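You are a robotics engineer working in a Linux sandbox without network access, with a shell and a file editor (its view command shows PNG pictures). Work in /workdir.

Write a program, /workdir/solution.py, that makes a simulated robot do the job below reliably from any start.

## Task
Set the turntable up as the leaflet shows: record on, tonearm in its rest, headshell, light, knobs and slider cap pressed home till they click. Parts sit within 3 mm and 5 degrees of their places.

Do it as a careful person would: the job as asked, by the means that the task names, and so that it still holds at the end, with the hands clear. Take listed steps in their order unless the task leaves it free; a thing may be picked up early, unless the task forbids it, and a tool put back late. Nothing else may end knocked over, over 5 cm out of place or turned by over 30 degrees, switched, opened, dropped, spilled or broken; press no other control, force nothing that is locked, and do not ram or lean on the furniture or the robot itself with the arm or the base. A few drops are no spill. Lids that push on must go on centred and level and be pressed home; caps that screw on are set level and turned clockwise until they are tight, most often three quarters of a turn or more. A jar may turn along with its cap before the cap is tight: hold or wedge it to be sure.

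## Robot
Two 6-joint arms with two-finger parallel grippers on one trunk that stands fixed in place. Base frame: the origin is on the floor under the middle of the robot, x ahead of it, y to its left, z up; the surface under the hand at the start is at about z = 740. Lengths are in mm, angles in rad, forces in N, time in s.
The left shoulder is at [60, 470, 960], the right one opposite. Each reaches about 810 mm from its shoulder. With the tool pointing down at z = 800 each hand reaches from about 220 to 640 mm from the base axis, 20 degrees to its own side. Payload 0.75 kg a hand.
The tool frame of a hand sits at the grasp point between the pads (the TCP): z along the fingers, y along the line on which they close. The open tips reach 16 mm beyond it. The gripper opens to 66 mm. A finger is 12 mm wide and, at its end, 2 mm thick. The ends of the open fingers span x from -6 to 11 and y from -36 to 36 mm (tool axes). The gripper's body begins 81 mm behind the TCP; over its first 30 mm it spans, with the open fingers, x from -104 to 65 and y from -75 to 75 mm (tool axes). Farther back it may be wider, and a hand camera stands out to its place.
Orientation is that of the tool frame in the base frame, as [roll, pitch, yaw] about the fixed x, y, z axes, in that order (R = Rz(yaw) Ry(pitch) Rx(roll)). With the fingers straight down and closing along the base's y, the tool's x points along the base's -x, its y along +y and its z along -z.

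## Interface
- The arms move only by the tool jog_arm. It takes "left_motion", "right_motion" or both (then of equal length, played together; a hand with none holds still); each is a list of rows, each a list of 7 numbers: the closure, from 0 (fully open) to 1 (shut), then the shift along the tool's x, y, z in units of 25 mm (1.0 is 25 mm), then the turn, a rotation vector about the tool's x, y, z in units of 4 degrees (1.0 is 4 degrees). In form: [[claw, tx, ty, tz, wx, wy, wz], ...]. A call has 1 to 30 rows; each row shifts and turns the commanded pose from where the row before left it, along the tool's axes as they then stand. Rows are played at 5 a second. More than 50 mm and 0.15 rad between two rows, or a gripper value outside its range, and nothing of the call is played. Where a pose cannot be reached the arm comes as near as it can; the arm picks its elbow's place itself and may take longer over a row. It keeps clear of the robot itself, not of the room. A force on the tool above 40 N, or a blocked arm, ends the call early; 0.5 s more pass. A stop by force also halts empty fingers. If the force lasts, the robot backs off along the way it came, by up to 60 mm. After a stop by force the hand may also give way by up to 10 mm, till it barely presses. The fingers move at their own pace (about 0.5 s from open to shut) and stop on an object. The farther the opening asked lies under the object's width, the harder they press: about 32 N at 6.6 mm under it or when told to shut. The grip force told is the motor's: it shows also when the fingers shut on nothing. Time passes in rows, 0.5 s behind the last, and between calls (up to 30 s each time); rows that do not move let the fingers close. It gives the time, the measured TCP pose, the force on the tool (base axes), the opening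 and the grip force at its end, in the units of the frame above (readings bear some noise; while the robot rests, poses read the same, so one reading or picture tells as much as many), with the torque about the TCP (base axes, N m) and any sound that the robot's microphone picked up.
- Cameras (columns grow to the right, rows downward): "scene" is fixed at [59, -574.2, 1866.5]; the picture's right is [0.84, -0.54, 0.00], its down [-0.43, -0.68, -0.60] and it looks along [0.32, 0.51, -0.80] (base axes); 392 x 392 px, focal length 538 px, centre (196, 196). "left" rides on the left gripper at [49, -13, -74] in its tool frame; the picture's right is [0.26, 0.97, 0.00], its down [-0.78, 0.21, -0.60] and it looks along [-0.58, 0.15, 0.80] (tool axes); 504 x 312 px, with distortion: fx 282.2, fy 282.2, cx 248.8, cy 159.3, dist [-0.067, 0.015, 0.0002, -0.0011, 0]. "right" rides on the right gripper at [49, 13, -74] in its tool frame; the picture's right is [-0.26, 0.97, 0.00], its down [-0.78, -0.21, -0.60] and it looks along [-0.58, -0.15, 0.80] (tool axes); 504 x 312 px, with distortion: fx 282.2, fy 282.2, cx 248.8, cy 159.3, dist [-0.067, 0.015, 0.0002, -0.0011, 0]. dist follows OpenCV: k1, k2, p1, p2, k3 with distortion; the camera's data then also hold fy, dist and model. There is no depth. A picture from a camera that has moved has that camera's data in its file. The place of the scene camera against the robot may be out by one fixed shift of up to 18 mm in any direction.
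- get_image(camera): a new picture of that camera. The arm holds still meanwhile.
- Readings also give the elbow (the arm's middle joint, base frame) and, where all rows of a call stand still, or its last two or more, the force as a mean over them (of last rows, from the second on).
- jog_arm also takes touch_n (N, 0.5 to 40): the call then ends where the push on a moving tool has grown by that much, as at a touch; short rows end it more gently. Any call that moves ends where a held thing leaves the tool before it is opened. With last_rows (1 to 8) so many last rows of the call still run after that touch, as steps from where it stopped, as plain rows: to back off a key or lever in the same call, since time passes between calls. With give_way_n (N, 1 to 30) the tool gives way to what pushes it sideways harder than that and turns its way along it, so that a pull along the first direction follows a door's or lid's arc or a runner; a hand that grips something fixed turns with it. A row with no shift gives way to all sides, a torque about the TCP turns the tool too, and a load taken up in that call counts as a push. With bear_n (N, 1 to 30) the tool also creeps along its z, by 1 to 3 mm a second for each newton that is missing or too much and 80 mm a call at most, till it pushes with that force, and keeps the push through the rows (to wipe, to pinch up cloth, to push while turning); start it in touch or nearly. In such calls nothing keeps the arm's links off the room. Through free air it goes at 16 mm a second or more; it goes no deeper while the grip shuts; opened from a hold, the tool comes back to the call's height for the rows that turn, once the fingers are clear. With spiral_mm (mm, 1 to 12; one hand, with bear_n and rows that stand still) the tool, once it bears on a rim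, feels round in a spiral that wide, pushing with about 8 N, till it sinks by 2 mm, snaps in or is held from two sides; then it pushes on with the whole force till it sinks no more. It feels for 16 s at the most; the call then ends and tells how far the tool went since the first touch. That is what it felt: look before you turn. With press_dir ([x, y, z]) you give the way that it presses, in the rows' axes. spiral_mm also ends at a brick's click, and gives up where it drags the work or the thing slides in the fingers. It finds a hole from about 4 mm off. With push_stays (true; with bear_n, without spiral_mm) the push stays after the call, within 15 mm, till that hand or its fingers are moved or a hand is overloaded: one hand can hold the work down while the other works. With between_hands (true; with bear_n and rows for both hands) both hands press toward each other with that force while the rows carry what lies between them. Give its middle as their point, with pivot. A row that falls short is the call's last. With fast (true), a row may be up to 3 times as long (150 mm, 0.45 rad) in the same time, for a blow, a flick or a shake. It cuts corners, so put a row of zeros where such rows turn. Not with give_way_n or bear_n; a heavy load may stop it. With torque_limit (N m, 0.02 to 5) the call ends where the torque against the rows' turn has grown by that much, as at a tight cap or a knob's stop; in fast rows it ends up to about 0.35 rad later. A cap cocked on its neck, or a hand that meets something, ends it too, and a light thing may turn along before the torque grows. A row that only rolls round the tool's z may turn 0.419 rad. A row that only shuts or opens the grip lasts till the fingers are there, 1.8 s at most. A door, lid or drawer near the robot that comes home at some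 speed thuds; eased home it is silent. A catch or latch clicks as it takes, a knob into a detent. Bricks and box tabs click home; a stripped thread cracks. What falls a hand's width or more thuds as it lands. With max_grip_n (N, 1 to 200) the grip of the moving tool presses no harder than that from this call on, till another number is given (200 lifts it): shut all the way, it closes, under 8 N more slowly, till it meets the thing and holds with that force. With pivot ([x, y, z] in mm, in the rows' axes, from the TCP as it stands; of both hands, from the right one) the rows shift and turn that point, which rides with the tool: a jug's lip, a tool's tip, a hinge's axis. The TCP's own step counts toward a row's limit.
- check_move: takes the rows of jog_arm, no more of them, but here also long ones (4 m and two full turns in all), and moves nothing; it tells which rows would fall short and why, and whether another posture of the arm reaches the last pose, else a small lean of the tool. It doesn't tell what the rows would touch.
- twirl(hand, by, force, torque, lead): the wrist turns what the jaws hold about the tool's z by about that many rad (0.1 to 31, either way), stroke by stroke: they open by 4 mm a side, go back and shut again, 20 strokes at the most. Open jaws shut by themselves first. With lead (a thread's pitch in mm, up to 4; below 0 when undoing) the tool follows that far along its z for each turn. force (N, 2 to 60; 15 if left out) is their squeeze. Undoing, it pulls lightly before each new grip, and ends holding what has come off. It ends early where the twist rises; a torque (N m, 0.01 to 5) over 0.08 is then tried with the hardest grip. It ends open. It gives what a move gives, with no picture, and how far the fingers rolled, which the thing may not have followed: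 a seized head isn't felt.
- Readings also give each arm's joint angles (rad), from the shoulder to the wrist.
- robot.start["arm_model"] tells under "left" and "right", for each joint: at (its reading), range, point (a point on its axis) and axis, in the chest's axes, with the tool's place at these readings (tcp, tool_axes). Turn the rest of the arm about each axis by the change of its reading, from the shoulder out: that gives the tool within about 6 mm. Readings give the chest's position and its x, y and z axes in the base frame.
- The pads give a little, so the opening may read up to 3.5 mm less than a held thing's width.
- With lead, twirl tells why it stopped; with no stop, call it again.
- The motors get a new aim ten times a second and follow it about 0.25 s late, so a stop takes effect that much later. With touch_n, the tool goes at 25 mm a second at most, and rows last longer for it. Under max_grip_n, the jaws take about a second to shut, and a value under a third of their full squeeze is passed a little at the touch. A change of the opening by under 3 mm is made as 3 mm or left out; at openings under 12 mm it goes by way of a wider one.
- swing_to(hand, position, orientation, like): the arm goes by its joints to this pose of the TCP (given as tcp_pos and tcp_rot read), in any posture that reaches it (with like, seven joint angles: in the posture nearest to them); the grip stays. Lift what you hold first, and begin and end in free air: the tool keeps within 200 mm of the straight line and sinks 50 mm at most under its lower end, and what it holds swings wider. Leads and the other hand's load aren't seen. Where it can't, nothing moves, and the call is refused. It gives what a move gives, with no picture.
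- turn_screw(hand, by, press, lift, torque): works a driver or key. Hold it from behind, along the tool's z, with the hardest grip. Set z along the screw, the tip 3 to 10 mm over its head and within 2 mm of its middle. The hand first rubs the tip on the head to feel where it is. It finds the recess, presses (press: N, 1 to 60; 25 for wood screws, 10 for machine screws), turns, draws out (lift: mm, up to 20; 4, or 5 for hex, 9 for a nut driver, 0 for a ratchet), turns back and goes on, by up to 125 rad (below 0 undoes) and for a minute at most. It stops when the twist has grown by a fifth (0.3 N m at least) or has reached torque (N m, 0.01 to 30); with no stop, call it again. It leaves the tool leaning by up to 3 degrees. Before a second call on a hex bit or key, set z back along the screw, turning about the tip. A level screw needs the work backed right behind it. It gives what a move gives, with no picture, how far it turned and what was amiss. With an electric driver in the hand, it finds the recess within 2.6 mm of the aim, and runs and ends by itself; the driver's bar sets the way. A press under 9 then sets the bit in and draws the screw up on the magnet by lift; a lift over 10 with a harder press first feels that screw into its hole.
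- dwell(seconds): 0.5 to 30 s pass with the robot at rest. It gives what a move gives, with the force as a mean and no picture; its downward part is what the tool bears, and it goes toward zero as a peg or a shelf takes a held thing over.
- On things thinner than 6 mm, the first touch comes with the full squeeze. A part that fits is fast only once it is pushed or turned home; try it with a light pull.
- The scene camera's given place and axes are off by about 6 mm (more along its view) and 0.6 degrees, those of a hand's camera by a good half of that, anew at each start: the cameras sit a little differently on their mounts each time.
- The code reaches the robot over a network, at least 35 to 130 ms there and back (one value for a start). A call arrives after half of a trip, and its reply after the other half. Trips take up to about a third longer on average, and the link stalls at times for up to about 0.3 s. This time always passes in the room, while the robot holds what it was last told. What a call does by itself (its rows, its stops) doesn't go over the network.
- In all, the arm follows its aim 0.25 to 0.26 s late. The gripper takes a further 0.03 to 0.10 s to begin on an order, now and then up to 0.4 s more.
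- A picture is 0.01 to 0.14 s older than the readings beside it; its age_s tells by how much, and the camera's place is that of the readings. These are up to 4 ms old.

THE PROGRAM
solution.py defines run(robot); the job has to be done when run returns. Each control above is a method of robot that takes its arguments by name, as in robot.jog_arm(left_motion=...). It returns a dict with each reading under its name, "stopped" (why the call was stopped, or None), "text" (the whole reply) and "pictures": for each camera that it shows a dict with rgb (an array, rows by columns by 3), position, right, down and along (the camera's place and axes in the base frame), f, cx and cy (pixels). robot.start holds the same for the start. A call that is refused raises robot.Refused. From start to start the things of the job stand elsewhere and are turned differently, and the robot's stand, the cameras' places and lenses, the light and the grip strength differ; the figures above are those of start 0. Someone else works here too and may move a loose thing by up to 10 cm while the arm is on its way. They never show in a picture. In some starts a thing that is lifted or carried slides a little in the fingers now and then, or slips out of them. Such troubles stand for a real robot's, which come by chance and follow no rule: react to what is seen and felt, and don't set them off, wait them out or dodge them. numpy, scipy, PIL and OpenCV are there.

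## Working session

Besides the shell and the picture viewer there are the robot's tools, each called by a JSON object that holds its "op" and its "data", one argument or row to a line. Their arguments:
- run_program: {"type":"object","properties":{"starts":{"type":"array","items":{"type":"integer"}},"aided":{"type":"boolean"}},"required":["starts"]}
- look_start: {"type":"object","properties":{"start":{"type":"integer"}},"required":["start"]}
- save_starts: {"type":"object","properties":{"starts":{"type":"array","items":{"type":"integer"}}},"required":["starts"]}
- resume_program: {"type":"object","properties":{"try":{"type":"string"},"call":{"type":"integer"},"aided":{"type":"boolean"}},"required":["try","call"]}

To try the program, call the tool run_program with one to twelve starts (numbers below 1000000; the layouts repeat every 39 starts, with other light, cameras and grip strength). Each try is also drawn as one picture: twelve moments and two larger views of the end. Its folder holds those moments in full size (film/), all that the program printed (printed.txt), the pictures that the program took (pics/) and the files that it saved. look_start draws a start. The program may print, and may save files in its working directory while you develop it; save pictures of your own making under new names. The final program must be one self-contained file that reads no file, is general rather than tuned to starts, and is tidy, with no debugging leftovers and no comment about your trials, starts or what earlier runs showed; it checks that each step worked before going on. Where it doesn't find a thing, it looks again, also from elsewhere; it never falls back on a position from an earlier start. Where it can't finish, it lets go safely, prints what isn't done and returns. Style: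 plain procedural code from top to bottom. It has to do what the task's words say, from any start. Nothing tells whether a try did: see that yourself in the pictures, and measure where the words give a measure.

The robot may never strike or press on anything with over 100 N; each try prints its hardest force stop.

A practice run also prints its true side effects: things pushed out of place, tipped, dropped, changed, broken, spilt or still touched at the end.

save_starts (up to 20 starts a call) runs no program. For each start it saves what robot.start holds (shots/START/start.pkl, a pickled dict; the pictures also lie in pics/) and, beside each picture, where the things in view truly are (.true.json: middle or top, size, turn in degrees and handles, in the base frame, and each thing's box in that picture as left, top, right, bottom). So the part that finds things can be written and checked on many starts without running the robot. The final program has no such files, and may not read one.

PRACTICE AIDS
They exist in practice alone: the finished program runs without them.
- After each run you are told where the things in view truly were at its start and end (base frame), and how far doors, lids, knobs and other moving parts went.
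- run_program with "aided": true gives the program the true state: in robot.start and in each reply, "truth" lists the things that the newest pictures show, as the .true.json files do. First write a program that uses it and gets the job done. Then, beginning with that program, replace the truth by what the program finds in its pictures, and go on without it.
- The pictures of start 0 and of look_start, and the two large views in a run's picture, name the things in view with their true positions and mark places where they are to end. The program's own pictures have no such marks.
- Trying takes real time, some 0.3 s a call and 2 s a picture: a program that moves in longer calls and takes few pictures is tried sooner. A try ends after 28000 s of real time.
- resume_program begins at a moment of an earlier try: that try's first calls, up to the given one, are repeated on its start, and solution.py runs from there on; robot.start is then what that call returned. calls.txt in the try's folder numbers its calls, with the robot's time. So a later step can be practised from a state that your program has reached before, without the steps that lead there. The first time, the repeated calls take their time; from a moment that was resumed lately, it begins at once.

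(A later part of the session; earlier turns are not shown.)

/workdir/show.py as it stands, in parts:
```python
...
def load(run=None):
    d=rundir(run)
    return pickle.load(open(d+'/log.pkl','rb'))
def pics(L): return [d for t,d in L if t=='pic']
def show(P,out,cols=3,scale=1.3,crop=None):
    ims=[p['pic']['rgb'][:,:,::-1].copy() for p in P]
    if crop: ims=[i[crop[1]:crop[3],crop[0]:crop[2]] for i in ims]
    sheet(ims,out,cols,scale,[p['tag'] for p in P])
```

```bash
cd /workdir && cat kin.py arm0.py explib.py e1.py show.py dev.py d2.py basem.py ba.py
```

```text
JI=[0,1,3,4,5,6]
def rotv(v): return cv2.Rodrigues(np.asarray(v,float))[0]
def logr(R): return Rot.from_matrix(R).as_rotvec()
def fk(m,q,chest=np.array([0,0,960.])):
    R=np.eye(3);t=np.zeros(3);ax=[];pt=[]
    for k,j in enumerate(JI):
        a=np.array(m['axis'][j]);a/=np.linalg.norm(a);p=np.array(m['point'][j])
        ax.append(R@a);pt.append(R@p+t+chest)
        Rj=rotv(a*(q[k]-m['at'][j]))
        t=R@(p-Rj@p)+t;R=R@Rj
    T=np.array(m['tool_axes']).T
    u,_,v=np.linalg.svd(T)
    return R@np.array(m['tcp'])+t+chest,R@u@v,np.array(ax),np.array(pt)
def ik(m,P,Rt,q0,it=60):
    q=np.array(q0,float);lim=np.array([m['range'][j] for j in JI])
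    for i in range(it):
        p,R,ax,pt=fk(m,q)
        e=np.r_[P-p,200*logr(Rt@R.T)]
        if np.linalg.norm(e)<0.05: break
        J=np.vstack([np.cross(ax,p-pt).T,200*ax.T])
        d=J.T@np.linalg.solve(J@J.T+25*np.eye(6),e)
        d*=min(1,0.4/np.abs(d).max())
        q=np.clip(q+d,lim[:,0],lim[:,1])
    return q,np.linalg.norm(e)
class X: pass
S=X()
def camtool(r,h):
    c=r['pictures'][h];P,RR=pose(r,h)
    M=RR.T@np.c_[c['right'],c['down'],c['along']];u,_,v=np.linalg.svd(M)
    return RR.T@(c['position']-P),u@v
def init(robot):
    S.rb=robot;S.r=robot.start;S.M=S.r['arm_model'];S.CT={h:camtool(S.r,h) for h in ('left','right')}
    S.cmd={};S.claw={'left':0,'right':0};S.T={t['name']:t for t in S.r.get('truth',[])};S.qc={}
    LOG.append(('start',S.r))
def TR(az,th,roll=0): return Rz(az)@Ry(-th)@DOWN@Rx(roll)
def qnow(h): return np.array(S.r[h+'_joint angles'])[JI]
def solve(h,P,R):
    sg=1 if h=='right' else -1
    w=P-200*R[:,2]; q1=sg*np.arctan2(w[1]+sg*470,w[0]-60)
    best=None
    for q6 in (0,-2.4,2.4):
        q,e=ik(S.M[h],P,R,[q1,0.3,1.2,0,1.2,q6])
        if e<0.5 and abs(q[3])<1.8: return q
def swing(h,P,R):
    P=np.array(P,float);q=solve(h,P,R)
    if q is None: return False
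    try: S.r=S.rb.swing_to(hand=h,position=P.tolist(),orientation=rpy(R),like=np.insert(q,2,0).tolist())
    except S.rb.Refused as e: print('ref',e); return False
    S.cmd[h]=(P,R);S.qc[h]=q
    if S.r['stopped']: print(S.r['stopped']);S.cmd[h]=pose(S.r,h)
    LOG.append(('move',dict(h=h,qc=q,q=qnow(h),f=S.r[h+'_ft_force'],t=S.r['clock'],kind='swing')))
    return True
def jog(h,P,R,step=30,n=None,pad=0,**k):
    rs=rows(*S.cmd[h],P,R,S.claw[h],step,6,n)+[[S.claw[h],0,0,0,0,0,0]]*pad
    S.r=S.rb.jog_arm(**{h+'_motion':rs},**k);S.cmd[h]=(np.array(P,float),R)
    if S.r['stopped']: print(S.r['stopped']);S.cmd[h]=pose(S.r,h)
    S.qc[h],_=ik(S.M[h],*S.cmd[h],S.qc[h])
    LOG.append(('move',dict(h=h,qc=S.qc[h],q=qnow(h),f=S.r[h+'_ft_force'],t=S.r['clock'],kind='jog')))
def fix(h,P,R,**k):
    p,r=pose(S.r,h);c,C=S.cmd[h]
    jog(h,c+P-p,R@r.T@C,**k)
def grip(h,c,**k):
    S.claw[h]=c;S.r=S.rb.jog_arm(**{h+'_motion':[[c,0,0,0,0,0,0]]*2},**k)
def pic(c,tag=''):
    r=S.rb.get_image(camera=c)
    for t in r.get('truth',[]): S.T[t['name']]=t
    LOG.append(('pic',dict(cam=c,tag=tag,pic=r['pictures'][c],truth=r.get('truth'),r={k:v for k,v in S.r.items() if k not in('pictures','truth','arm_model')})))
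    return r['pictures'][c]
def save(): pickle.dump(LOG,open('log.pkl','wb'))
def view(h,tgt,az,th,d,tag='',zs=960):
    R=TR(az,th);Rc=R@S.CT[h][1]
    P=np.array(tgt)-d*(Rc@Rx(8))[:,2]-R@S.CT[h][0]
    Pu=np.r_[P[:2],max(P[2],zs)]
    if solve(h,P,R) is None or solve(h,Pu,R) is None: print('no',tag,az,th); return
    p,r=S.cmd[h]
    if p[2]<zs: jog(h,np.r_[p[:2],zs],r)
    if not swing(h,Pu,R): return
    fix(h,P,R,pad=5); pic(h,f'{tag} {az} {th}')
import numpy as np, pickle, cv2, json
from scipy.spatial.transform import Rotation as Rot
np.set_printoptions(precision=2,suppress=True,linewidth=200)
DOWN=np.diag([-1.,1,-1])
def Rx(a): return Rot.from_euler('x',a,degrees=True).as_matrix()
def Ry(a): return Rot.from_euler('y',a,degrees=True).as_matrix()
def Rz(a): return Rot.from_euler('z',a,degrees=True).as_matrix()
def rpy(R): return Rot.from_matrix(R).as_euler('xyz').tolist()
def pose(r,h): return np.array(r[h+'_tcp_pos'],float),Rot.from_euler('xyz',r[h+'_tcp_rot']).as_matrix()
def rows(p0,R0,p1,R1,claw,step=40,turn=7.5,n=None):
    rv=Rot.from_matrix(R0.T@R1).as_rotvec()
    n=n or int(max(1,np.ceil(np.linalg.norm(p1-p0)/step),np.ceil(np.degrees(np.linalg.norm(rv))/turn)))
    out=[]
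    for i in range(n):
        R=R0@Rot.from_rotvec(rv*i/n).as_matrix()
        out.append([claw,*(R.T@(p1-p0)/n/25),*(np.degrees(rv)/n/4)])
    return [[float(x) for x in r] for r in out]
LOG=[]
def keep(r,tag=''):
    LOG.append((tag,r)); pickle.dump(LOG,open('log.pkl','wb')); return r
def run(robot):
    init(robot)
    swing('left',[300,450,1050],DOWN);swing('right',[300,-350,1050],DOWN)
    pic('scene');pic('left');pic('right')
    T=S.T
    c=lambda n:np.array(T[n]['centre'])
    B=lambda x,y,z:np.r_[c('turntable base')[:2],0]+Rz(T['turntable base']['yaw'])@np.array([x,y,z])
    rng=np.random.default_rng(int(c('turntable base')[0]))
    for h,sg in (('right',1),('left',-1)):
        n=0
        while n<36:
            tgt=B(sg*rng.uniform(-20,90),rng.uniform(-60,40),785)
            az=sg*rng.uniform(-50,150);th=rng.uniform(-10,30)
            if n%2: az+=180;th=rng.uniform(-50,0)
            d=rng.uniform(190,300)
            R=TR(az,th,rng.uniform(-25,25));Rc=R@S.CT[h][1]
            P=np.array(tgt)-d*(Rc@Rx(8))[:,2]-R@S.CT[h][0]
            if P[2]<880 or P[0]>c('turntable base')[0]+80: continue
            Pu=P+rng.uniform(-30,30,3);Pu[2]=max(Pu[2],950);Ru=R@rotv(rng.uniform(-.1,.1,3))
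            if solve(h,P,R) is None or solve(h,Pu,Ru) is None: continue
            p,r=S.cmd[h]
            if p[2]<950: jog(h,np.r_[p[:2],950],r)
            if not swing(h,Pu,Ru): continue
            jog(h,P,R,pad=6);pic(h,'cal');n+=1
            if n==5:
                q0=S.qc[h].copy()
                for k in [1,2,3,4,5,6,5,4,3,2,1,0,-1,-2,0]:
                    p,r,_,_=fk(S.M[h],q0+k*0.006*np.array([1,-1,-1,1,1,1]));jog(h,p,r,pad=6);LOG[-1][1]['kind']='hyst'
                    if k in(6,-2): pic(h,'cal')
                for k in range(3): S.r=robot.dwell(seconds=3);print(qnow(h).round(4).tolist(),S.r[h+'_tcp_pos'],S.r[h+'_ft_force'])
        jog(h,S.cmd[h][0]+[0,0,50],S.cmd[h][1]);swing(h,[330,-sg*400,1050],DOWN)
        swing(h,[450,-sg*600,980],TR(0,-20))
        for cl in (0,.25,.5,.75,1): grip(h,cl);jog(h,*S.cmd[h],pad=3);pic(h,'grip');print(cl,S.r[h+'_gripper_width'])
        grip(h,0);swing(h,[330,-sg*400,1050],DOWN)
    save()
import sys,pickle,glob,cv2,numpy as np
from sheet import sheet
def last(): return sorted(glob.glob('runs/*'),key=lambda s:int(s.split('/')[1].split('_')[0]))[-1]
def rundir(run):
    if not run: return last()
    a=str(run).split('_')
    return glob.glob(f'runs/{int(a[0]):03d}_start'+(a[1] if len(a)>1 else '*'))[0]
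def load(run=None):
    d=rundir(run)
    return pickle.load(open(d+'/log.pkl','rb'))
def pics(L): return [d for t,d in L if t=='pic']
def show(P,out,cols=3,scale=1.3,crop=None):
    ims=[p['pic']['rgb'][:,:,::-1].copy() for p in P]
    if crop: ims=[i[crop[1]:crop[3],crop[0]:crop[2]] for i in ims]
    sheet(ims,out,cols,scale,[p['tag'] for p in P])
from xl import *
from show import *
from scipy.optimize import least_squares
def mk(R=np.eye(3),t=(0,0,0)):
    T=np.eye(4);T[:3,:3]=R;T[:3,3]=t;return T
def inv(T): return mk(T[:3,:3].T,-T[:3,:3].T@T[:3,3])
def ap(T,X): return np.asarray(X,float)@T[:3,:3].T+T[:3,3]
def ex(v): return mk(rotv(v[3:6]),v[:3])
def lg(T): return np.r_[T[:3,3],logr(T[:3,:3])]
def camT(c):
    u,_,v=np.linalg.svd(np.c_[c['right'],c['down'],c['along']]);return mk(u@v,c['position'])
def proj(c,X):
    x=X[...,0]/X[...,2];y=X[...,1]/X[...,2]
    k1,k2,p1,p2,k3=c.get('dist',np.zeros(5));r2=x*x+y*y;s=1+r2*(k1+r2*k2)
    return np.stack([c['f']*(x*s+2*p1*x*y+p2*(r2+2*x*x))+c['cx']-.5,c.get('fy',c['f'])*(y*s+p1*(r2+2*y*y)+2*p2*x*y)+c['cy']-.5],-1)
def thingT(t):
    if t['tilt']>45:
        R=Rz(t['yaw'])@Rx(90) if t['name']!='slider cap' else Rz(t['yaw'])
    else: R=Rz(t['yaw'])
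    return mk(R,t['centre'])
def boxpose(p):
    c=p['pic'];T0=camT(c);P=[];U=[]
    for t in p['truth']:
        if 'box' in t and t['name'] not in('slider cap','leaflet'):
            b=np.array(t['box'],float)
            X=ap(thingT(t),np.array([[i,j,k] for i in(-.5,.5) for j in(-.5,.5) for k in(-.5,.5)])*t['size'])
            P.append(X);U.append(b)
    def res(v):
        Ti=inv(T0@ex(v));r=[v[:3]/10,v[3:]/.05]
        for X,b in zip(P,U):
            Y=ap(Ti,X)
            if (Y[:,2]<30).any() or (np.abs(Y[:,:2]/Y[:,2:])>1.3).any(): continue
            u=proj(c,Y);e=np.r_[u.min(0),u.max(0)]-b
            r.append(e*((b>0)&(b<[503,311,503,311])))
        r=np.concatenate(r);return np.r_[r,np.zeros(100-len(r))]
    s=least_squares(res,np.zeros(6),x_scale=[1,1,1,.003,.003,.003],loss='soft_l1')
    return T0@ex(s.x),s.x,np.abs(s.fun[6:]).max(),(s.fun[6:]!=0).sum()
def shot(s,c):
    d=pickle.load(open(f'shots/{s}/start.pkl','rb'))
    return dict(cam=c,tag=f'{s}{c}',pic=d['pictures'][c],truth=json.load(open(f'shots/{s}/pics/000_{c}.true.json'))['things'],r=d)
def ortho(c,Tco,z,xr=(-170,170),yr=(-120,120),k=2.5):
    xs=np.arange(xr[0],xr[1],1/k);ys=np.arange(yr[1],yr[0],-1/k)
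    X=np.stack([*np.meshgrid(xs,ys),np.full((len(ys),len(xs)),z)],-1)
    u=proj(c,ap(Tco,X)).astype(np.float32)
    im=cv2.remap(c['rgb'][:,:,::-1].copy(),u[...,0],u[...,1],cv2.INTER_CUBIC)
    for x in range(-160,161,20): cv2.line(im,(int((x-xr[0])*k),0),(int((x-xr[0])*k),9999),(0,120,0) if x else (0,255,0),1)
    for y in range(-100,101,20): cv2.line(im,(0,int((yr[1]-y)*k)),(9999,int((yr[1]-y)*k)),(0,120,0) if y else (0,255,0),1)
    return im
import pickle,json,glob,time
exec(open('head.py').read()+open('src/10_geom.py').read()+open('src/20_shapes.py').read()+open('src/30_fit.py').read())
from show import load,pics,sheet
np.set_printoptions(precision=2,suppress=True,linewidth=200)
def mkview(c):
    return dict(rgb=c['rgb'],image=c['rgb'].astype(np.float32),f=c['f'],fy=c.get('fy',c['f']),cx=c['cx']-.5,cy=c['cy']-.5,dist=np.array(c.get('dist',np.zeros(5)),float),
        T=pose(squared_up(np.c_[c['right'],c['down'],c['along']]),c['position']))
def draw(view,res,k=2,crop=None,im=None):
    if im is None: im=cv2.resize(view['rgb'][:,:,::-1],None,fx=k,fy=k,interpolation=cv2.INTER_CUBIC)
    if 'line' in res:
        at=project(view,apply(res['T'],res['line']['X']))
        for p,g in zip(at,res['good']):
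            x,y=np.rint((p+.5)*k-.5).astype(int)
            cv2.circle(im,(x,y),0 if k<3 else 1,(0,255,0) if g>.5 else (255,0,255),-1)
    if crop is not None: im=im[int(crop[1]*k):int(crop[3]*k),int(crop[0]*k):int(crop[2]*k)]
    return im
def asres(view,form,T,bl=()):
    l=outline(view,form,T,bl);return dict(T=T,line=l,good=np.ones(len(l['X'])))
def tcp(r,h): return pose(Rotation.from_euler('xyz',r[h+'_tcp_rot']).as_matrix(),r[h+'_tcp_pos'])
G={'H': 47, 'kx': 126, 'ky0': 72, 'ky1': 22, 'ky2': -28, 'ro': 15.5, 'ri': 11.9, 'kr': 2.95, 'kh': 14.5, 'px': 58, 'py': 50, 'pr': 17, 'ph': 11.8, 'pinr': 3.95, 'pinh': 26.7, 'sx': 4, 'sy': -84, 'sr': 8.95, 'sh': 12.2, 'shole': 3.3, 'ox': -64, 'oy': 12, 'wr': 12, 'wh': 1.9, 'postr': 4.9, 'posth': 17.8, 'ry': -12, 'rw': 7.8, 'rt': 3.9, 'rh': 26.6, 'ri2': 4.6, 'tx': 126, 'ty': -80, 'tw': 3.9, 'tt': 0.95, 'th': 11.7, 'sl': 20, 'sw': 2.05, 'fil': 6.3, 'rtop': 33.6, 'X': 160, 'Y': 110, 'nr': 6.2, 'nh': 2}
def basemodel(G):
    g=type('g',(),G);H=g.H;P=[block((-g.X,-g.Y,0),(g.X,g.Y,H),'dark',g.fil,0.5)]
    P[0]['edges']['weight']*=P[0]['edges']['mid'][:,2]>12
    for y,c in ((g.ky0,'red'),(g.ky1,'yellow'),(g.ky2,'blue')):
        T=shift(g.kx,y,H)
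        P+=[printed_circle(g.ro,0,c,T),printed_circle(g.ri,0,c,T,hole=True),rod(g.kr,g.nh,g.kh,'any',T,(0,.6),.5)]
    T=shift(g.px,g.py,H);P+=[rod(g.pr,0,g.ph,'dark',T,(0,.7),.5),rod(g.pinr,g.ph,g.pinh,'any',T,(0,.8),.5)]
    T=shift(g.sx,g.sy,H);P+=[rod(g.sr,0,g.sh,'any',T,(0,.5)),printed_circle(g.shole,g.sh,'light',T,hole=True,weight=.5)]
    T=shift(g.ox,g.oy,H);P+=[printed_circle(g.wr,g.wh,'light',T),rod(g.postr,g.wh,g.posth,'gold',T,(0,.8))]
    P+=[block((g.px-g.rw,g.ry-g.rt,H),(g.px+g.rw,g.ry+g.rt,H+g.rh),'dark',0,.5)]
    P+=[block((g.px+s*(g.rw+g.ri2)/2-(g.rw-g.ri2)/2,g.ry-g.rt,H+g.rh),(g.px+s*(g.rw+g.ri2)/2+(g.rw-g.ri2)/2,g.ry+g.rt,H+g.rtop),'dark',0,.5) for s in(-1,1)]
    P+=[block((g.tx-g.tw,g.ty-g.tt,H),(g.tx+g.tw,g.ty+g.tt,H+g.th),'any',0,.5)]
    c=np.array([[1,1,0],[-1,1,0],[-1,-1,0],[1,-1,0]])*[g.sl,g.sw,0]+[g.tx,g.ty,H]
    P+=[printed_lines(c,np.roll(c,1,0),c.mean(0),(0,0,1),'dark',.5)]
    return shape(P)
def fingers(w):
    P=[]
    for s in(-1,1):
        V=np.array([(-6,0,16),(6,0,16),(-6,2,16),(6,2,16),(-24,0,-60),(32,0,-60),(-24,22,-60),(32,22,-60)],float)
        V[:,1]=s*(V[:,1]+w/2);P.append(solid(V,'dark'))
    return shape(P)
def bboxes(form):
    e=form['edges'];n=e['piece'].max()+1
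    return np.array([[np.minimum(e['mid']-e['run']/2,e['mid']+e['run']/2)[e['piece']==i].min(0),np.maximum(e['mid']-e['run']/2,e['mid']+e['run']/2)[e['piece']==i].max(0)] for i in range(n)])
def bundle(build,G,free,views,Ts,blk,widths,psig=(10,10,10,.05,.05,.05),gsig=3.,verbose=True):
    G=dict(G);Ts=list(Ts)
    for w in widths:
        form=build(G);bb=bboxes(form)
        dbb=np.array([(bboxes(build({**G,k:G[k]+.05}))-bb)/.05 for k in free])
        data=[]
        for v,T,b in zip(views,Ts,blk):
            l=outline(v,form,T,b)
            if len(l['X'])<10: data.append(None);continue
            off,sc=edge_candidates(v,l,np.ceil(2.5*w))
            J=np.einsum('ni,nij->nj',l['normal'],pixel_motion(v,T,l['X']))
            lo,hi=bb[l['piece'],0],bb[l['piece'],1];f=(l['X']-lo)/np.maximum(hi-lo,1e-6)
            dX=dbb[:,l['piece'],0]*(1-f)+dbb[:,l['piece'],1]*f
            data.append((l,off,sc,J,np.einsum('nj,knj->nk',J[:,:3],dX)))
        x=np.zeros((len(views),6));g=np.zeros(len(free))
        for it in range(6):
            H=np.eye(len(free))/gsig**2;rhs=-g/gsig**2;keep=[];res=[]
            for i,d in enumerate(data):
                if d is None: keep.append(None);continue
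                l,off,sc,J,K=d;miss=off-(J@x[i]+K@g)[:,None];ww=w*(1 if it<3 else .75)
                li=sc**2*np.exp(-.5*(miss/ww)**2);b=li.argmax(1);r=np.arange(len(b));wt=li[r,b]/(li[r,b]+.06)/ww**2;m=miss[r,b]
                P=np.diag(1/np.array(psig)**2);A=np.linalg.inv((J.T*wt)@J+P);Bm=(J.T*wt)@K;a=(J.T*wt)@m-P@x[i]
                H+=(K.T*wt)@K-Bm.T@A@Bm;rhs+=(K.T*wt)@m-Bm.T@A@a;keep.append((A,Bm,a));res.append(((wt*m*m).sum(),wt.sum(),len(wt)/ww**2))
            dg=np.linalg.solve(H,rhs);g+=dg
            for i,k in enumerate(keep):
                if k: x[i]+=k[0]@(k[2]-k[1]@dg)
        for k,d in zip(free,g): G[k]+=d
        Ts=[T@step_pose(d) for T,d in zip(Ts,x)];res=np.sum(res,0)
        if verbose: print(w,'rms',np.sqrt(res[0]/res[1]).round(3),'w',(res[1]/res[2]).round(3),'max dg',np.abs(g).max().round(2))
    print({k:round(float(G[k]),2) for k in G});print('sig',{k:round(float(s),2) for k,s in zip(free,np.sqrt(np.diag(np.linalg.inv(H)))) if s>.1})
    return G,Ts
```

```bash
cd /workdir && cat an4.py an6.py xl.py sheet.py; ls runs; ls v | head -100; ls runs/007*; 
```

```text
exec(open('d2.py').read()+open('basem.py').read())
import sys
run=sys.argv[1];L=load(run)
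b=[t for t in L[0][1]['truth'] if t['name']=='turntable base'][0];B=pose(rz(b['yaw']),[*b['centre'][:2],740])
form=basemodel(G);F=fingers(66);out=[];hist={'left':[],'right':[]}
for t,p in L:
    if t=='move': hist[p['h']].append(p)
    if t!='pic' or p['cam']=='scene' or p['tag'][:3]=='gri' or len(hist[p['cam']])<2: continue
    b=[t for t in p['truth'] if t['name']=='turntable base'];B=pose(rz(b[0]['yaw']),[*b[0]['centre'][:2],740]) if b else B
    h=p['cam'];v=mkview(p['pic']);T=inv(v['T'])@B;tool=inv(v['T'])@tcp(p['r'],h)
    sp=carry_matrix(inv(T))@np.diag([8,8,8,.05,.05,.05]);bl=[(F,tool@shift(-2,0,0),4)]
    r=fit(v,form,T,sp,bl,tries=6000,keep=3)
    r=refine(v,form,r['T'],r['T'],sp,bl,(1,.7))
    if r['support']>.75: out.append(dict(B=B,h=h,T=r['T'],info=r['information'],q=np.array(p['r'][h+'_joint angles'])[[0,1,3,4,5,6]],tcp=tcp(p['r'],h),cam=v['T'],hist=hist[h][-4:],tag=p['tag'],f=p['r'][h+'_ft_force'],tq=p['r'][h+'_torque']))
    else: print('bad',p['tag'],r['support'])
pickle.dump((out,B,L[0][1]['arm_model']),open(f'cal{run}.pkl','wb'))
exec(open('d2.py').read())
import sys
from xl import fk,ik,JI
from scipy.optimize import least_squares
np.set_printoptions(precision=1)
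def grav(m,q):
    p,R,ax,pt=fk(m,q); g=np.array([0,0,-1.])
    def tq(c,upto): return np.array([ax[j]@np.cross(c-pt[j],g) if j<=upto else 0 for j in range(6)])/1000
    return 9.81*(0.8*tq(pt[1]+.68*(pt[2]-pt[1]),1)+.32*tq((pt[2]+pt[3])/2,2)+.41*tq((pt[3]+pt[4])/2,3)+.115*tq(pt[5]-25*R[:,2],4)+.25*tq(pt[5],5)+.6*tq(p-85*R[:,2]-24*R[:,0],5))
def run(name,terms):
    out,B,M=pickle.load(open(f'cal{name}.pkl','rb'))
    for h in ('right','left'):
        D=[d for d in out if d['h']==h];D=[d for d in D if np.allclose(d['B'],D[-1]['B'])]
        for d in D:
            d['q'],_=ik(M[h],d['tcp'][:3,3],d['tcp'][:3,:3],d['q'])
            d['g']=grav(M[h],d['q']);d['dir']=np.tanh((d['hist'][-1]['q']-d['hist'][-2]['q'])/.01)
            w,U=np.linalg.eigh(np.linalg.inv(np.linalg.inv(d['info']+1e-6*np.eye(6))+np.diag([.1,.1,.1,3e-4,3e-4,3e-4])**2));d['W']=(U*np.sqrt(w)).T
        def pred(x,d):
            q=d['q']+x[:6]+x[6:12]*d['g']+x[12:18]*d['dir']+x[18:24]*np.tanh(d['g']/.1)+x[39:45]*np.sin(d['q'])+x[45:51]*np.cos(d['q'])
            p,R,_,_=fk(M[h],q);S=shift(60,470 if h=='left' else -470,960)
            return inv(S@step_pose(x[33:39])@inv(S)@pose(R,p)@inv(d['tcp'])@d['cam']@step_pose(x[24:30]))@d['B']@step_pose([x[30],x[31],0,0,0,x[32]])
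        t=lambda k,v:v if k in terms else 1e-7
        sig=np.r_[[.05]*6,[t('g',.01)]*6,[t('d',.01)]*6,[t('s',.01)]*6,[3]*3,[.006]*3,.4,.4,.005,[t('m',3)]*3,[t('m',.01)]*3,[t('e',.01)]*12]
        def res(z): return np.r_[np.concatenate([d['W']@step_of(inv(d['T'])@pred(z*sig,d)) for d in D]),z]
        s=least_squares(res,np.zeros(len(sig)),loss='soft_l1',f_scale=2,max_nfev=15);x=s.x*sig
        E=np.array([step_of((inv(d['cam'])@d['tcp']).__class__(0) if 0 else inv(inv(d['T'])@inv(d['cam'])@d['tcp'])@inv(pred(x,d))@inv(d['cam'])@d['tcp']) for d in D])
        print(name,h,terms,len(D),'cost',round(s.cost/len(D),1),'med err mm',np.median(norm(E[:,:3])).round(2),'deg',np.degrees(np.median(norm(E[:,3:]))).round(2))
        if len(sys.argv)>2: print('   off',1e3*x[:6],'g',1e3*x[6:12],'dir',1e3*x[12:18],'sgn',1e3*x[18:24],'\n   cam',x[24:27],1e3*x[27:30],'mount',x[33:36],1e3*x[36:39],'ecc',1e3*x[39:51])
for name in ('9_13','9_19','9_23'):
    for terms in sys.argv[1].split(','): run(name,terms)
import numpy as np, pickle, cv2, json
from scipy.spatial.transform import Rotation as Rot
np.set_printoptions(precision=2,suppress=True,linewidth=200)
DOWN=np.diag([-1.,1,-1])
def Rx(a): return Rot.from_euler('x',a,degrees=True).as_matrix()
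def Ry(a): return Rot.from_euler('y',a,degrees=True).as_matrix()
def Rz(a): return Rot.from_euler('z',a,degrees=True).as_matrix()
def rpy(R): return Rot.from_matrix(R).as_euler('xyz').tolist()
def pose(r,h): return np.array(r[h+'_tcp_pos'],float),Rot.from_euler('xyz',r[h+'_tcp_rot']).as_matrix()
def rows(p0,R0,p1,R1,claw,step=40,turn=7.5,n=None):
    rv=Rot.from_matrix(R0.T@R1).as_rotvec()
    n=n or int(max(1,np.ceil(np.linalg.norm(p1-p0)/step),np.ceil(np.degrees(np.linalg.norm(rv))/turn)))
    out=[]
    for i in range(n):
        R=R0@Rot.from_rotvec(rv*i/n).as_matrix()
        out.append([claw,*(R.T@(p1-p0)/n/25),*(np.degrees(rv)/n/4)])
    return [[float(x) for x in r] for r in out]
LOG=[]
def keep(r,tag=''):
    LOG.append((tag,r)); pickle.dump(LOG,open('log.pkl','wb')); return r
JI=[0,1,3,4,5,6]
def rotv(v): return cv2.Rodrigues(np.asarray(v,float))[0]
def logr(R): return Rot.from_matrix(R).as_rotvec()
def fk(m,q,chest=np.array([0,0,960.])):
    R=np.eye(3);t=np.zeros(3);ax=[];pt=[]
    for k,j in enumerate(JI):
        a=np.array(m['axis'][j]);a/=np.linalg.norm(a);p=np.array(m['point'][j])
        ax.append(R@a);pt.append(R@p+t+chest)
        Rj=rotv(a*(q[k]-m['at'][j]))
        t=R@(p-Rj@p)+t;R=R@Rj
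    T=np.array(m['tool_axes']).T
    u,_,v=np.linalg.svd(T)
    return R@np.array(m['tcp'])+t+chest,R@u@v,np.array(ax),np.array(pt)
def ik(m,P,Rt,q0,it=60):
    q=np.array(q0,float);lim=np.array([m['range'][j] for j in JI])
    for i in range(it):
        p,R,ax,pt=fk(m,q)
        e=np.r_[P-p,200*logr(Rt@R.T)]
        if np.linalg.norm(e)<0.05: break
        J=np.vstack([np.cross(ax,p-pt).T,200*ax.T])
        d=J.T@np.linalg.solve(J@J.T+25*np.eye(6),e)
        d*=min(1,0.4/np.abs(d).max())
        q=np.clip(q+d,lim[:,0],lim[:,1])
    return q,np.linalg.norm(e)
import sys,cv2,numpy as np
def sheet(files,out,cols=3,scale=1.0,labels=None):
    ims=[]
    for i,f in enumerate(files):
        im=cv2.imread(f) if isinstance(f,str) else f
        im=cv2.resize(im,None,fx=scale,fy=scale,interpolation=cv2.INTER_CUBIC)
        l=labels[i] if labels else (f.split('/')[-1] if isinstance(f,str) else str(i))
        cv2.putText(im,l,(3,14),0,0.45,(0,255,255),1)
        ims.append(im)
    h=max(i.shape[0] for i in ims);w=max(i.shape[1] for i in ims)
    rows=(len(ims)+cols-1)//cols
    S=np.zeros((rows*h,cols*w,3),np.uint8)
    for i,im in enumerate(ims): S[i//cols*h:i//cols*h+im.shape[0],i%cols*w:i%cols*w+im.shape[1]]=im
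    cv2.imwrite(out,S)
if __name__=='__main__':
    sheet(sys.argv[4:],sys.argv[1],int(sys.argv[2]),float(sys.argv[3]))
002_start1
004_start2
005_start27
006_start27
007_start27
008_start34
009_start13
009_start19
009_start23
a.png
b.png
c.png
calls.txt
film
film.png
log.pkl
pics
printed.txt
solution.py
```

View /workdir/start0/pics/000_scene.png

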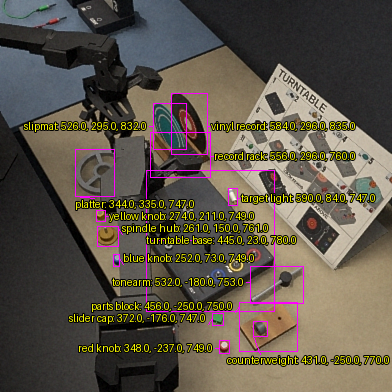

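```bash
cd /workdir && python -c "
from show import *
for r in ('2','4','5','6','7','8'):
    try:
        L=load(r);P=pics(L)
        print(r,len(P),[(i,p['cam'][0],p['tag']) for i,p in enumerate(P)])
    except Exception as e: print(r,e)
L=load('7')
for t in L[0][1]['truth']: print(t)
"
```

```text
2 [Errno 2] No such file or directory: 'runs/002_start1/log.pkl'
4 0 []
5 [Errno 2] No such file or directory: 'runs/005_start27/log.pkl'
6 0 []
7 25 [(0, 's', ''), (1, 'l', ''), (2, 'r', ''), (3, 'r', 'arm front 0 25'), (4, 'r', 'arm front 90 20'), (5, 'r', 'arm front 180 -36'), (6, 'r', 'arm hub 90 20'), (7, 'r', 'arm hub 180 -36'), (8, 'r', 'cw 0 25'), (9, 'r', 'cw 90 20'), (10, 'r', 'cw 180 -36'), (11, 'r', 'head 20 25'), (12, 'r', 'head 110 25'), (13, 'r', 'head 200 20'), (14, 'r', 'head -70 20'), (15, 'r', 'head 200 -36'), (16, 'r', 'slider 0 25'), (17, 'r', 'slider 90 20'), (18, 'r', 'slider -90 5'), (19, 'r', 'slider 180 -36'), (20, 'r', 'adapter 70 25'), (21, 'l', 'hub -60 25'), (22, 'l', 'hub 120 -36'), (23, 'l', 'platter -60 25'), (24, 'l', 'platter 120 -36')]
8 75 [(0, 's', ''), (1, 'l', ''), (2, 'r', ''), (3, 'r', 'pivot 0 15'), (4, 'r', 'pivot 70 25'), (5, 'r', 'pivot 220 -36'), (6, 'r', 'rest 0 15'), (7, 'r', 'rest 70 25'), (8, 'r', 'rest 220 -36'), (9, 'r', 'knobs 0 15'), (10, 'r', 'knobs 70 25'), (11, 'r', 'knobs 220 -36'), (12, 'r', 'slider 0 15'), (13, 'r', 'slider 70 25'), (14, 'r', 'slider 220 -36'), (15, 'r', 'socket 50 25'), (16, 'r', 'socket 230 -36'), (17, 'r', 'post 50 30'), (18, 'r', 'post 230 -36'), (19, 'r', 'cal 0.18234578074872232 27.945977885489754'), (20, 'r', 'cal 217.28787909168258 -48.62204433784658'), (21, 'r', 'cal 90.3800184799766 2.1277931716658003'), (22, 'r', 'cal 165.5430027329884 -27.033205855729815'), (23, 'r', 'cal 63.01174253459976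 0.40389790948892923'), (24, 'r', 'cal 272.3309825588342 -45.92236913182437'), (25, 'r', 'cal 46.06736071023063 0.9619355445487301'), (26, 'r', 'cal 276.9796903100384 -39.23909164185132'), (27, 'r', 'cal 1.0734762589648454 9.28849552797346'), (28, 'r', 'cal 194.37731741404485 -39.416262869624475'), (29, 'r', 'cal 35.4758627103781 -9.767016195680762'), (30, 'r', 'cal 248.6423924451181 -13.735303096188055'), (31, 'r', 'cal 68.49891645002339 22.41097408425196'), (32, 'r', 'cal 299.4597666166079 -37.156626638644866'), (33, 'r', 'cal 77.70509989563139 -4.8530715073132225'), (34, 'r', 'cal 211.47793975660093 -39.83792279563017'), (35, 'r', 'cal 60.737960275413286 28.867599024790188'), (36, 'r', 'cal 243.5782822733259 -15.51849222764595'), (37, 'r', 'cal 87.6280463872833 11.025180926490165'), (38, 'r', 'cal 201.3327957927774 -43.776983374226006'), (39, 'r', 'cal 12.46598298469938 23.649119707695476'), (40, 'r', 'cal 257.10719685840814 -34.55159004622044'), (41, 'r', 'cal 118.35064617082972 20.33223448015274'), (42, 'r', 'cal 213.40901056958882 -49.16385891823115'), (43, 'r', 'cal 84.7505142707257 7.7115556028198'), (44, 'r', 'cal 202.4912497239315 -36.89266019050052'), (45, 'l', 'cal -68.24448576208695 4.507874282313935'), (46, 'l', 'cal 147.94036021818516 -43.61896567519652'), (47, 'l', 'cal -90.83186878264767 14.20546357110058'), (48, 'l', 'cal 159.7338156925606 -37.43662109144591'), (49, 'l', 'cal -88.34520165697359 11.168912305214405'), (50, 'l', 'cal 105.54348463913115 -42.07224830066437'), (51, 'l', 'cal -0.16040250269607625 18.694869044249387'), (52, 'l', 'cal 175.5230246943327 -23.15139602141037'), (53, 'l', 'cal -91.51645546558025 16.86350535922813'), (54, 'l', 'cal 183.46526819887978 -45.32065734787001'), (55, 'l', 'cal -20.365918410701184 -6.091373696624398'), (56, 'l',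 'cal 195.23361848111145 -15.73982050500787'), (57, 'l', 'cal 8.539880409186111 -1.341856800037844'), (58, 'l', 'cal 155.66781809563815 -8.688832661441744'), (59, 'l', 'cal -85.47115853797018 3.5141681111702017'), (60, 'l', 'cal 77.57823179805375 -45.8977496992189'), (61, 'l', 'cal 4.155617593500873 8.63732964657057'), (62, 'l', 'cal 195.50861119345848 -10.66026195302507'), (63, 'l', 'cal -2.923831623443508 -9.04444744084753'), (64, 'l', 'cal 67.43306669092297 -12.238921166929302'), (65, 'l', 'cal -57.04455523810384 12.296355203636402'), (66, 'l', 'cal 64.66726464570263 -8.12642891007976'), (67, 'l', 'cal -66.8448777916912 0.0007335972804511925'), (68, 'l', 'cal 118.10472522227876 -47.39118711784261'), (69, 'l', 'cal 10.422651024158878 -6.802299775675245'), (70, 'l', 'cal 83.62484479106064 -18.652600071372323'), (71, 'r', 'grip 80 50'), (72, 'r', 'grip 80 50'), (73, 'r', 'grip'), (74, 'r', 'grip')]
{'name': 'turntable base', 'centre': [405.0, -25.0, 780.0], 'size': [320.0, 220.0, 81.0], 'yaw': -88.0, 'tilt': 0, 'foot_top_z': [740.0, 821.0]}
{'name': 'spindle hub', 'centre': [245.0, 94.0, 761.0], 'size': [52.0, 52.0, 42.0], 'yaw': 88.0, 'tilt': 0, 'foot_top_z': [740.0, 782.0]}
{'name': 'platter', 'centre': [314.0, 288.0, 747.0], 'size': [150.0, 150.0, 15.0], 'yaw': 84.0, 'tilt': 0, 'foot_top_z': [740.0, 755.0]}
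{'name': 'slipmat', 'centre': [449.0, 256.0, 832.0], 'size': [168.0, 168.0, 2.0], 'yaw': -85.0, 'tilt': 90, 'foot_top_z': [748.0, 916.0]}
{'name': 'single adapter', 'centre': [229.0, -46.0, 748.0], 'size': [37.0, 37.0, 16.0], 'yaw': 59.0, 'tilt': 0, 'foot_top_z': [740.0, 756.0]}
{'name': 'vinyl record', 'centre': [507.0, 260.0, 835.0], 'size': [175.0, 175.0, 2.0], 'yaw': -85.0, 'tilt': 91, 'foot_top_z': [748.0, 923.0]}
{'name': 'tonearm', 'centre': [430.0, -248.0, 753.0], 'size': [28.0, 27.0, 150.0], 'yaw': -93.0, 'tilt': 90, 'foot_top_z': [740.0, 767.0]}
{'name': 'counterweight', 'centre': [445.0, -337.0, 770.0], 'size': [28.0, 28.0, 16.0], 'yaw': -105.0, 'tilt': 90, 'foot_top_z': [755.0, 785.0]}
{'name': 'headshell', 'centre': [232.0, -221.0, 749.0], 'size': [18.0, 18.0, 56.0], 'yaw': -72.0, 'tilt': 90, 'foot_top_z': [740.0, 758.0]}
{'name': 'target light', 'centre': [562.0, -57.0, 747.0], 'size': [14.0, 14.0, 51.0], 'yaw': -153.0, 'tilt': 90, 'foot_top_z': [740.0, 754.0]}
{'name': 'red knob', 'centre': [316.0, -385.0, 749.0], 'size': [21.0, 21.0, 19.0], 'yaw': 139.0, 'tilt': 0, 'foot_top_z': [740.0, 759.0]}
{'name': 'yellow knob', 'centre': [215.0, -147.0, 749.0], 'size': [21.0, 21.0, 19.0], 'yaw': -6.0, 'tilt': 0, 'foot_top_z': [740.0, 759.0]}
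{'name': 'blue knob', 'centre': [376.0, -340.0, 749.0], 'size': [21.0, 21.0, 19.0], 'yaw': 156.0, 'tilt': 0, 'foot_top_z': [740.0, 759.0]}
{'name': 'slider cap', 'centre': [569.0, -286.0, 747.0], 'size': [14.0, 22.0, 17.0], 'yaw': -164.0, 'tilt': 90, 'foot_top_z': [740.0, 754.0]}
{'name': 'parts block', 'centre': [469.0, -343.0, 750.0], 'size': [60.0, 110.0, 20.0], 'yaw': -105.0, 'tilt': 0, 'foot_top_z': [740.0, 759.0]}
{'name': 'record rack', 'centre': [478.0, 258.0, 760.0], 'size': [140.0, 110.0, 40.0], 'yaw': -85.0, 'tilt': 0, 'foot_top_z': [740.0, 780.0]}
```

```bash
cd /workdir && python -c "
from show import *
P=pics(load('7'))
show(P[3:11],'v/a.png',cols=2,scale=2.0,crop=(40,20,470,260))
show(P[11:20],'v/b.png',cols=3,scale=3.0,crop=(150,40,360,220))
show(P[20:25],'v/c.png',cols=2,scale=1.8)
"; ls start0/pics; cat start0/pics/000_scene.json
```

```text
000_left.json
000_left.png
000_right.json
000_right.png
000_scene.json
000_scene.png
{"position": [59.0, -574.2, 1866.5], "right": [0.8446, -0.5354, 0.0], "down": [-0.4289, -0.6766, -0.5986], "along": [0.3205, 0.5056, -0.801], "f": 538.5, "cx": 196.0, "cy": 196.0, "age_s": 0.078}
```

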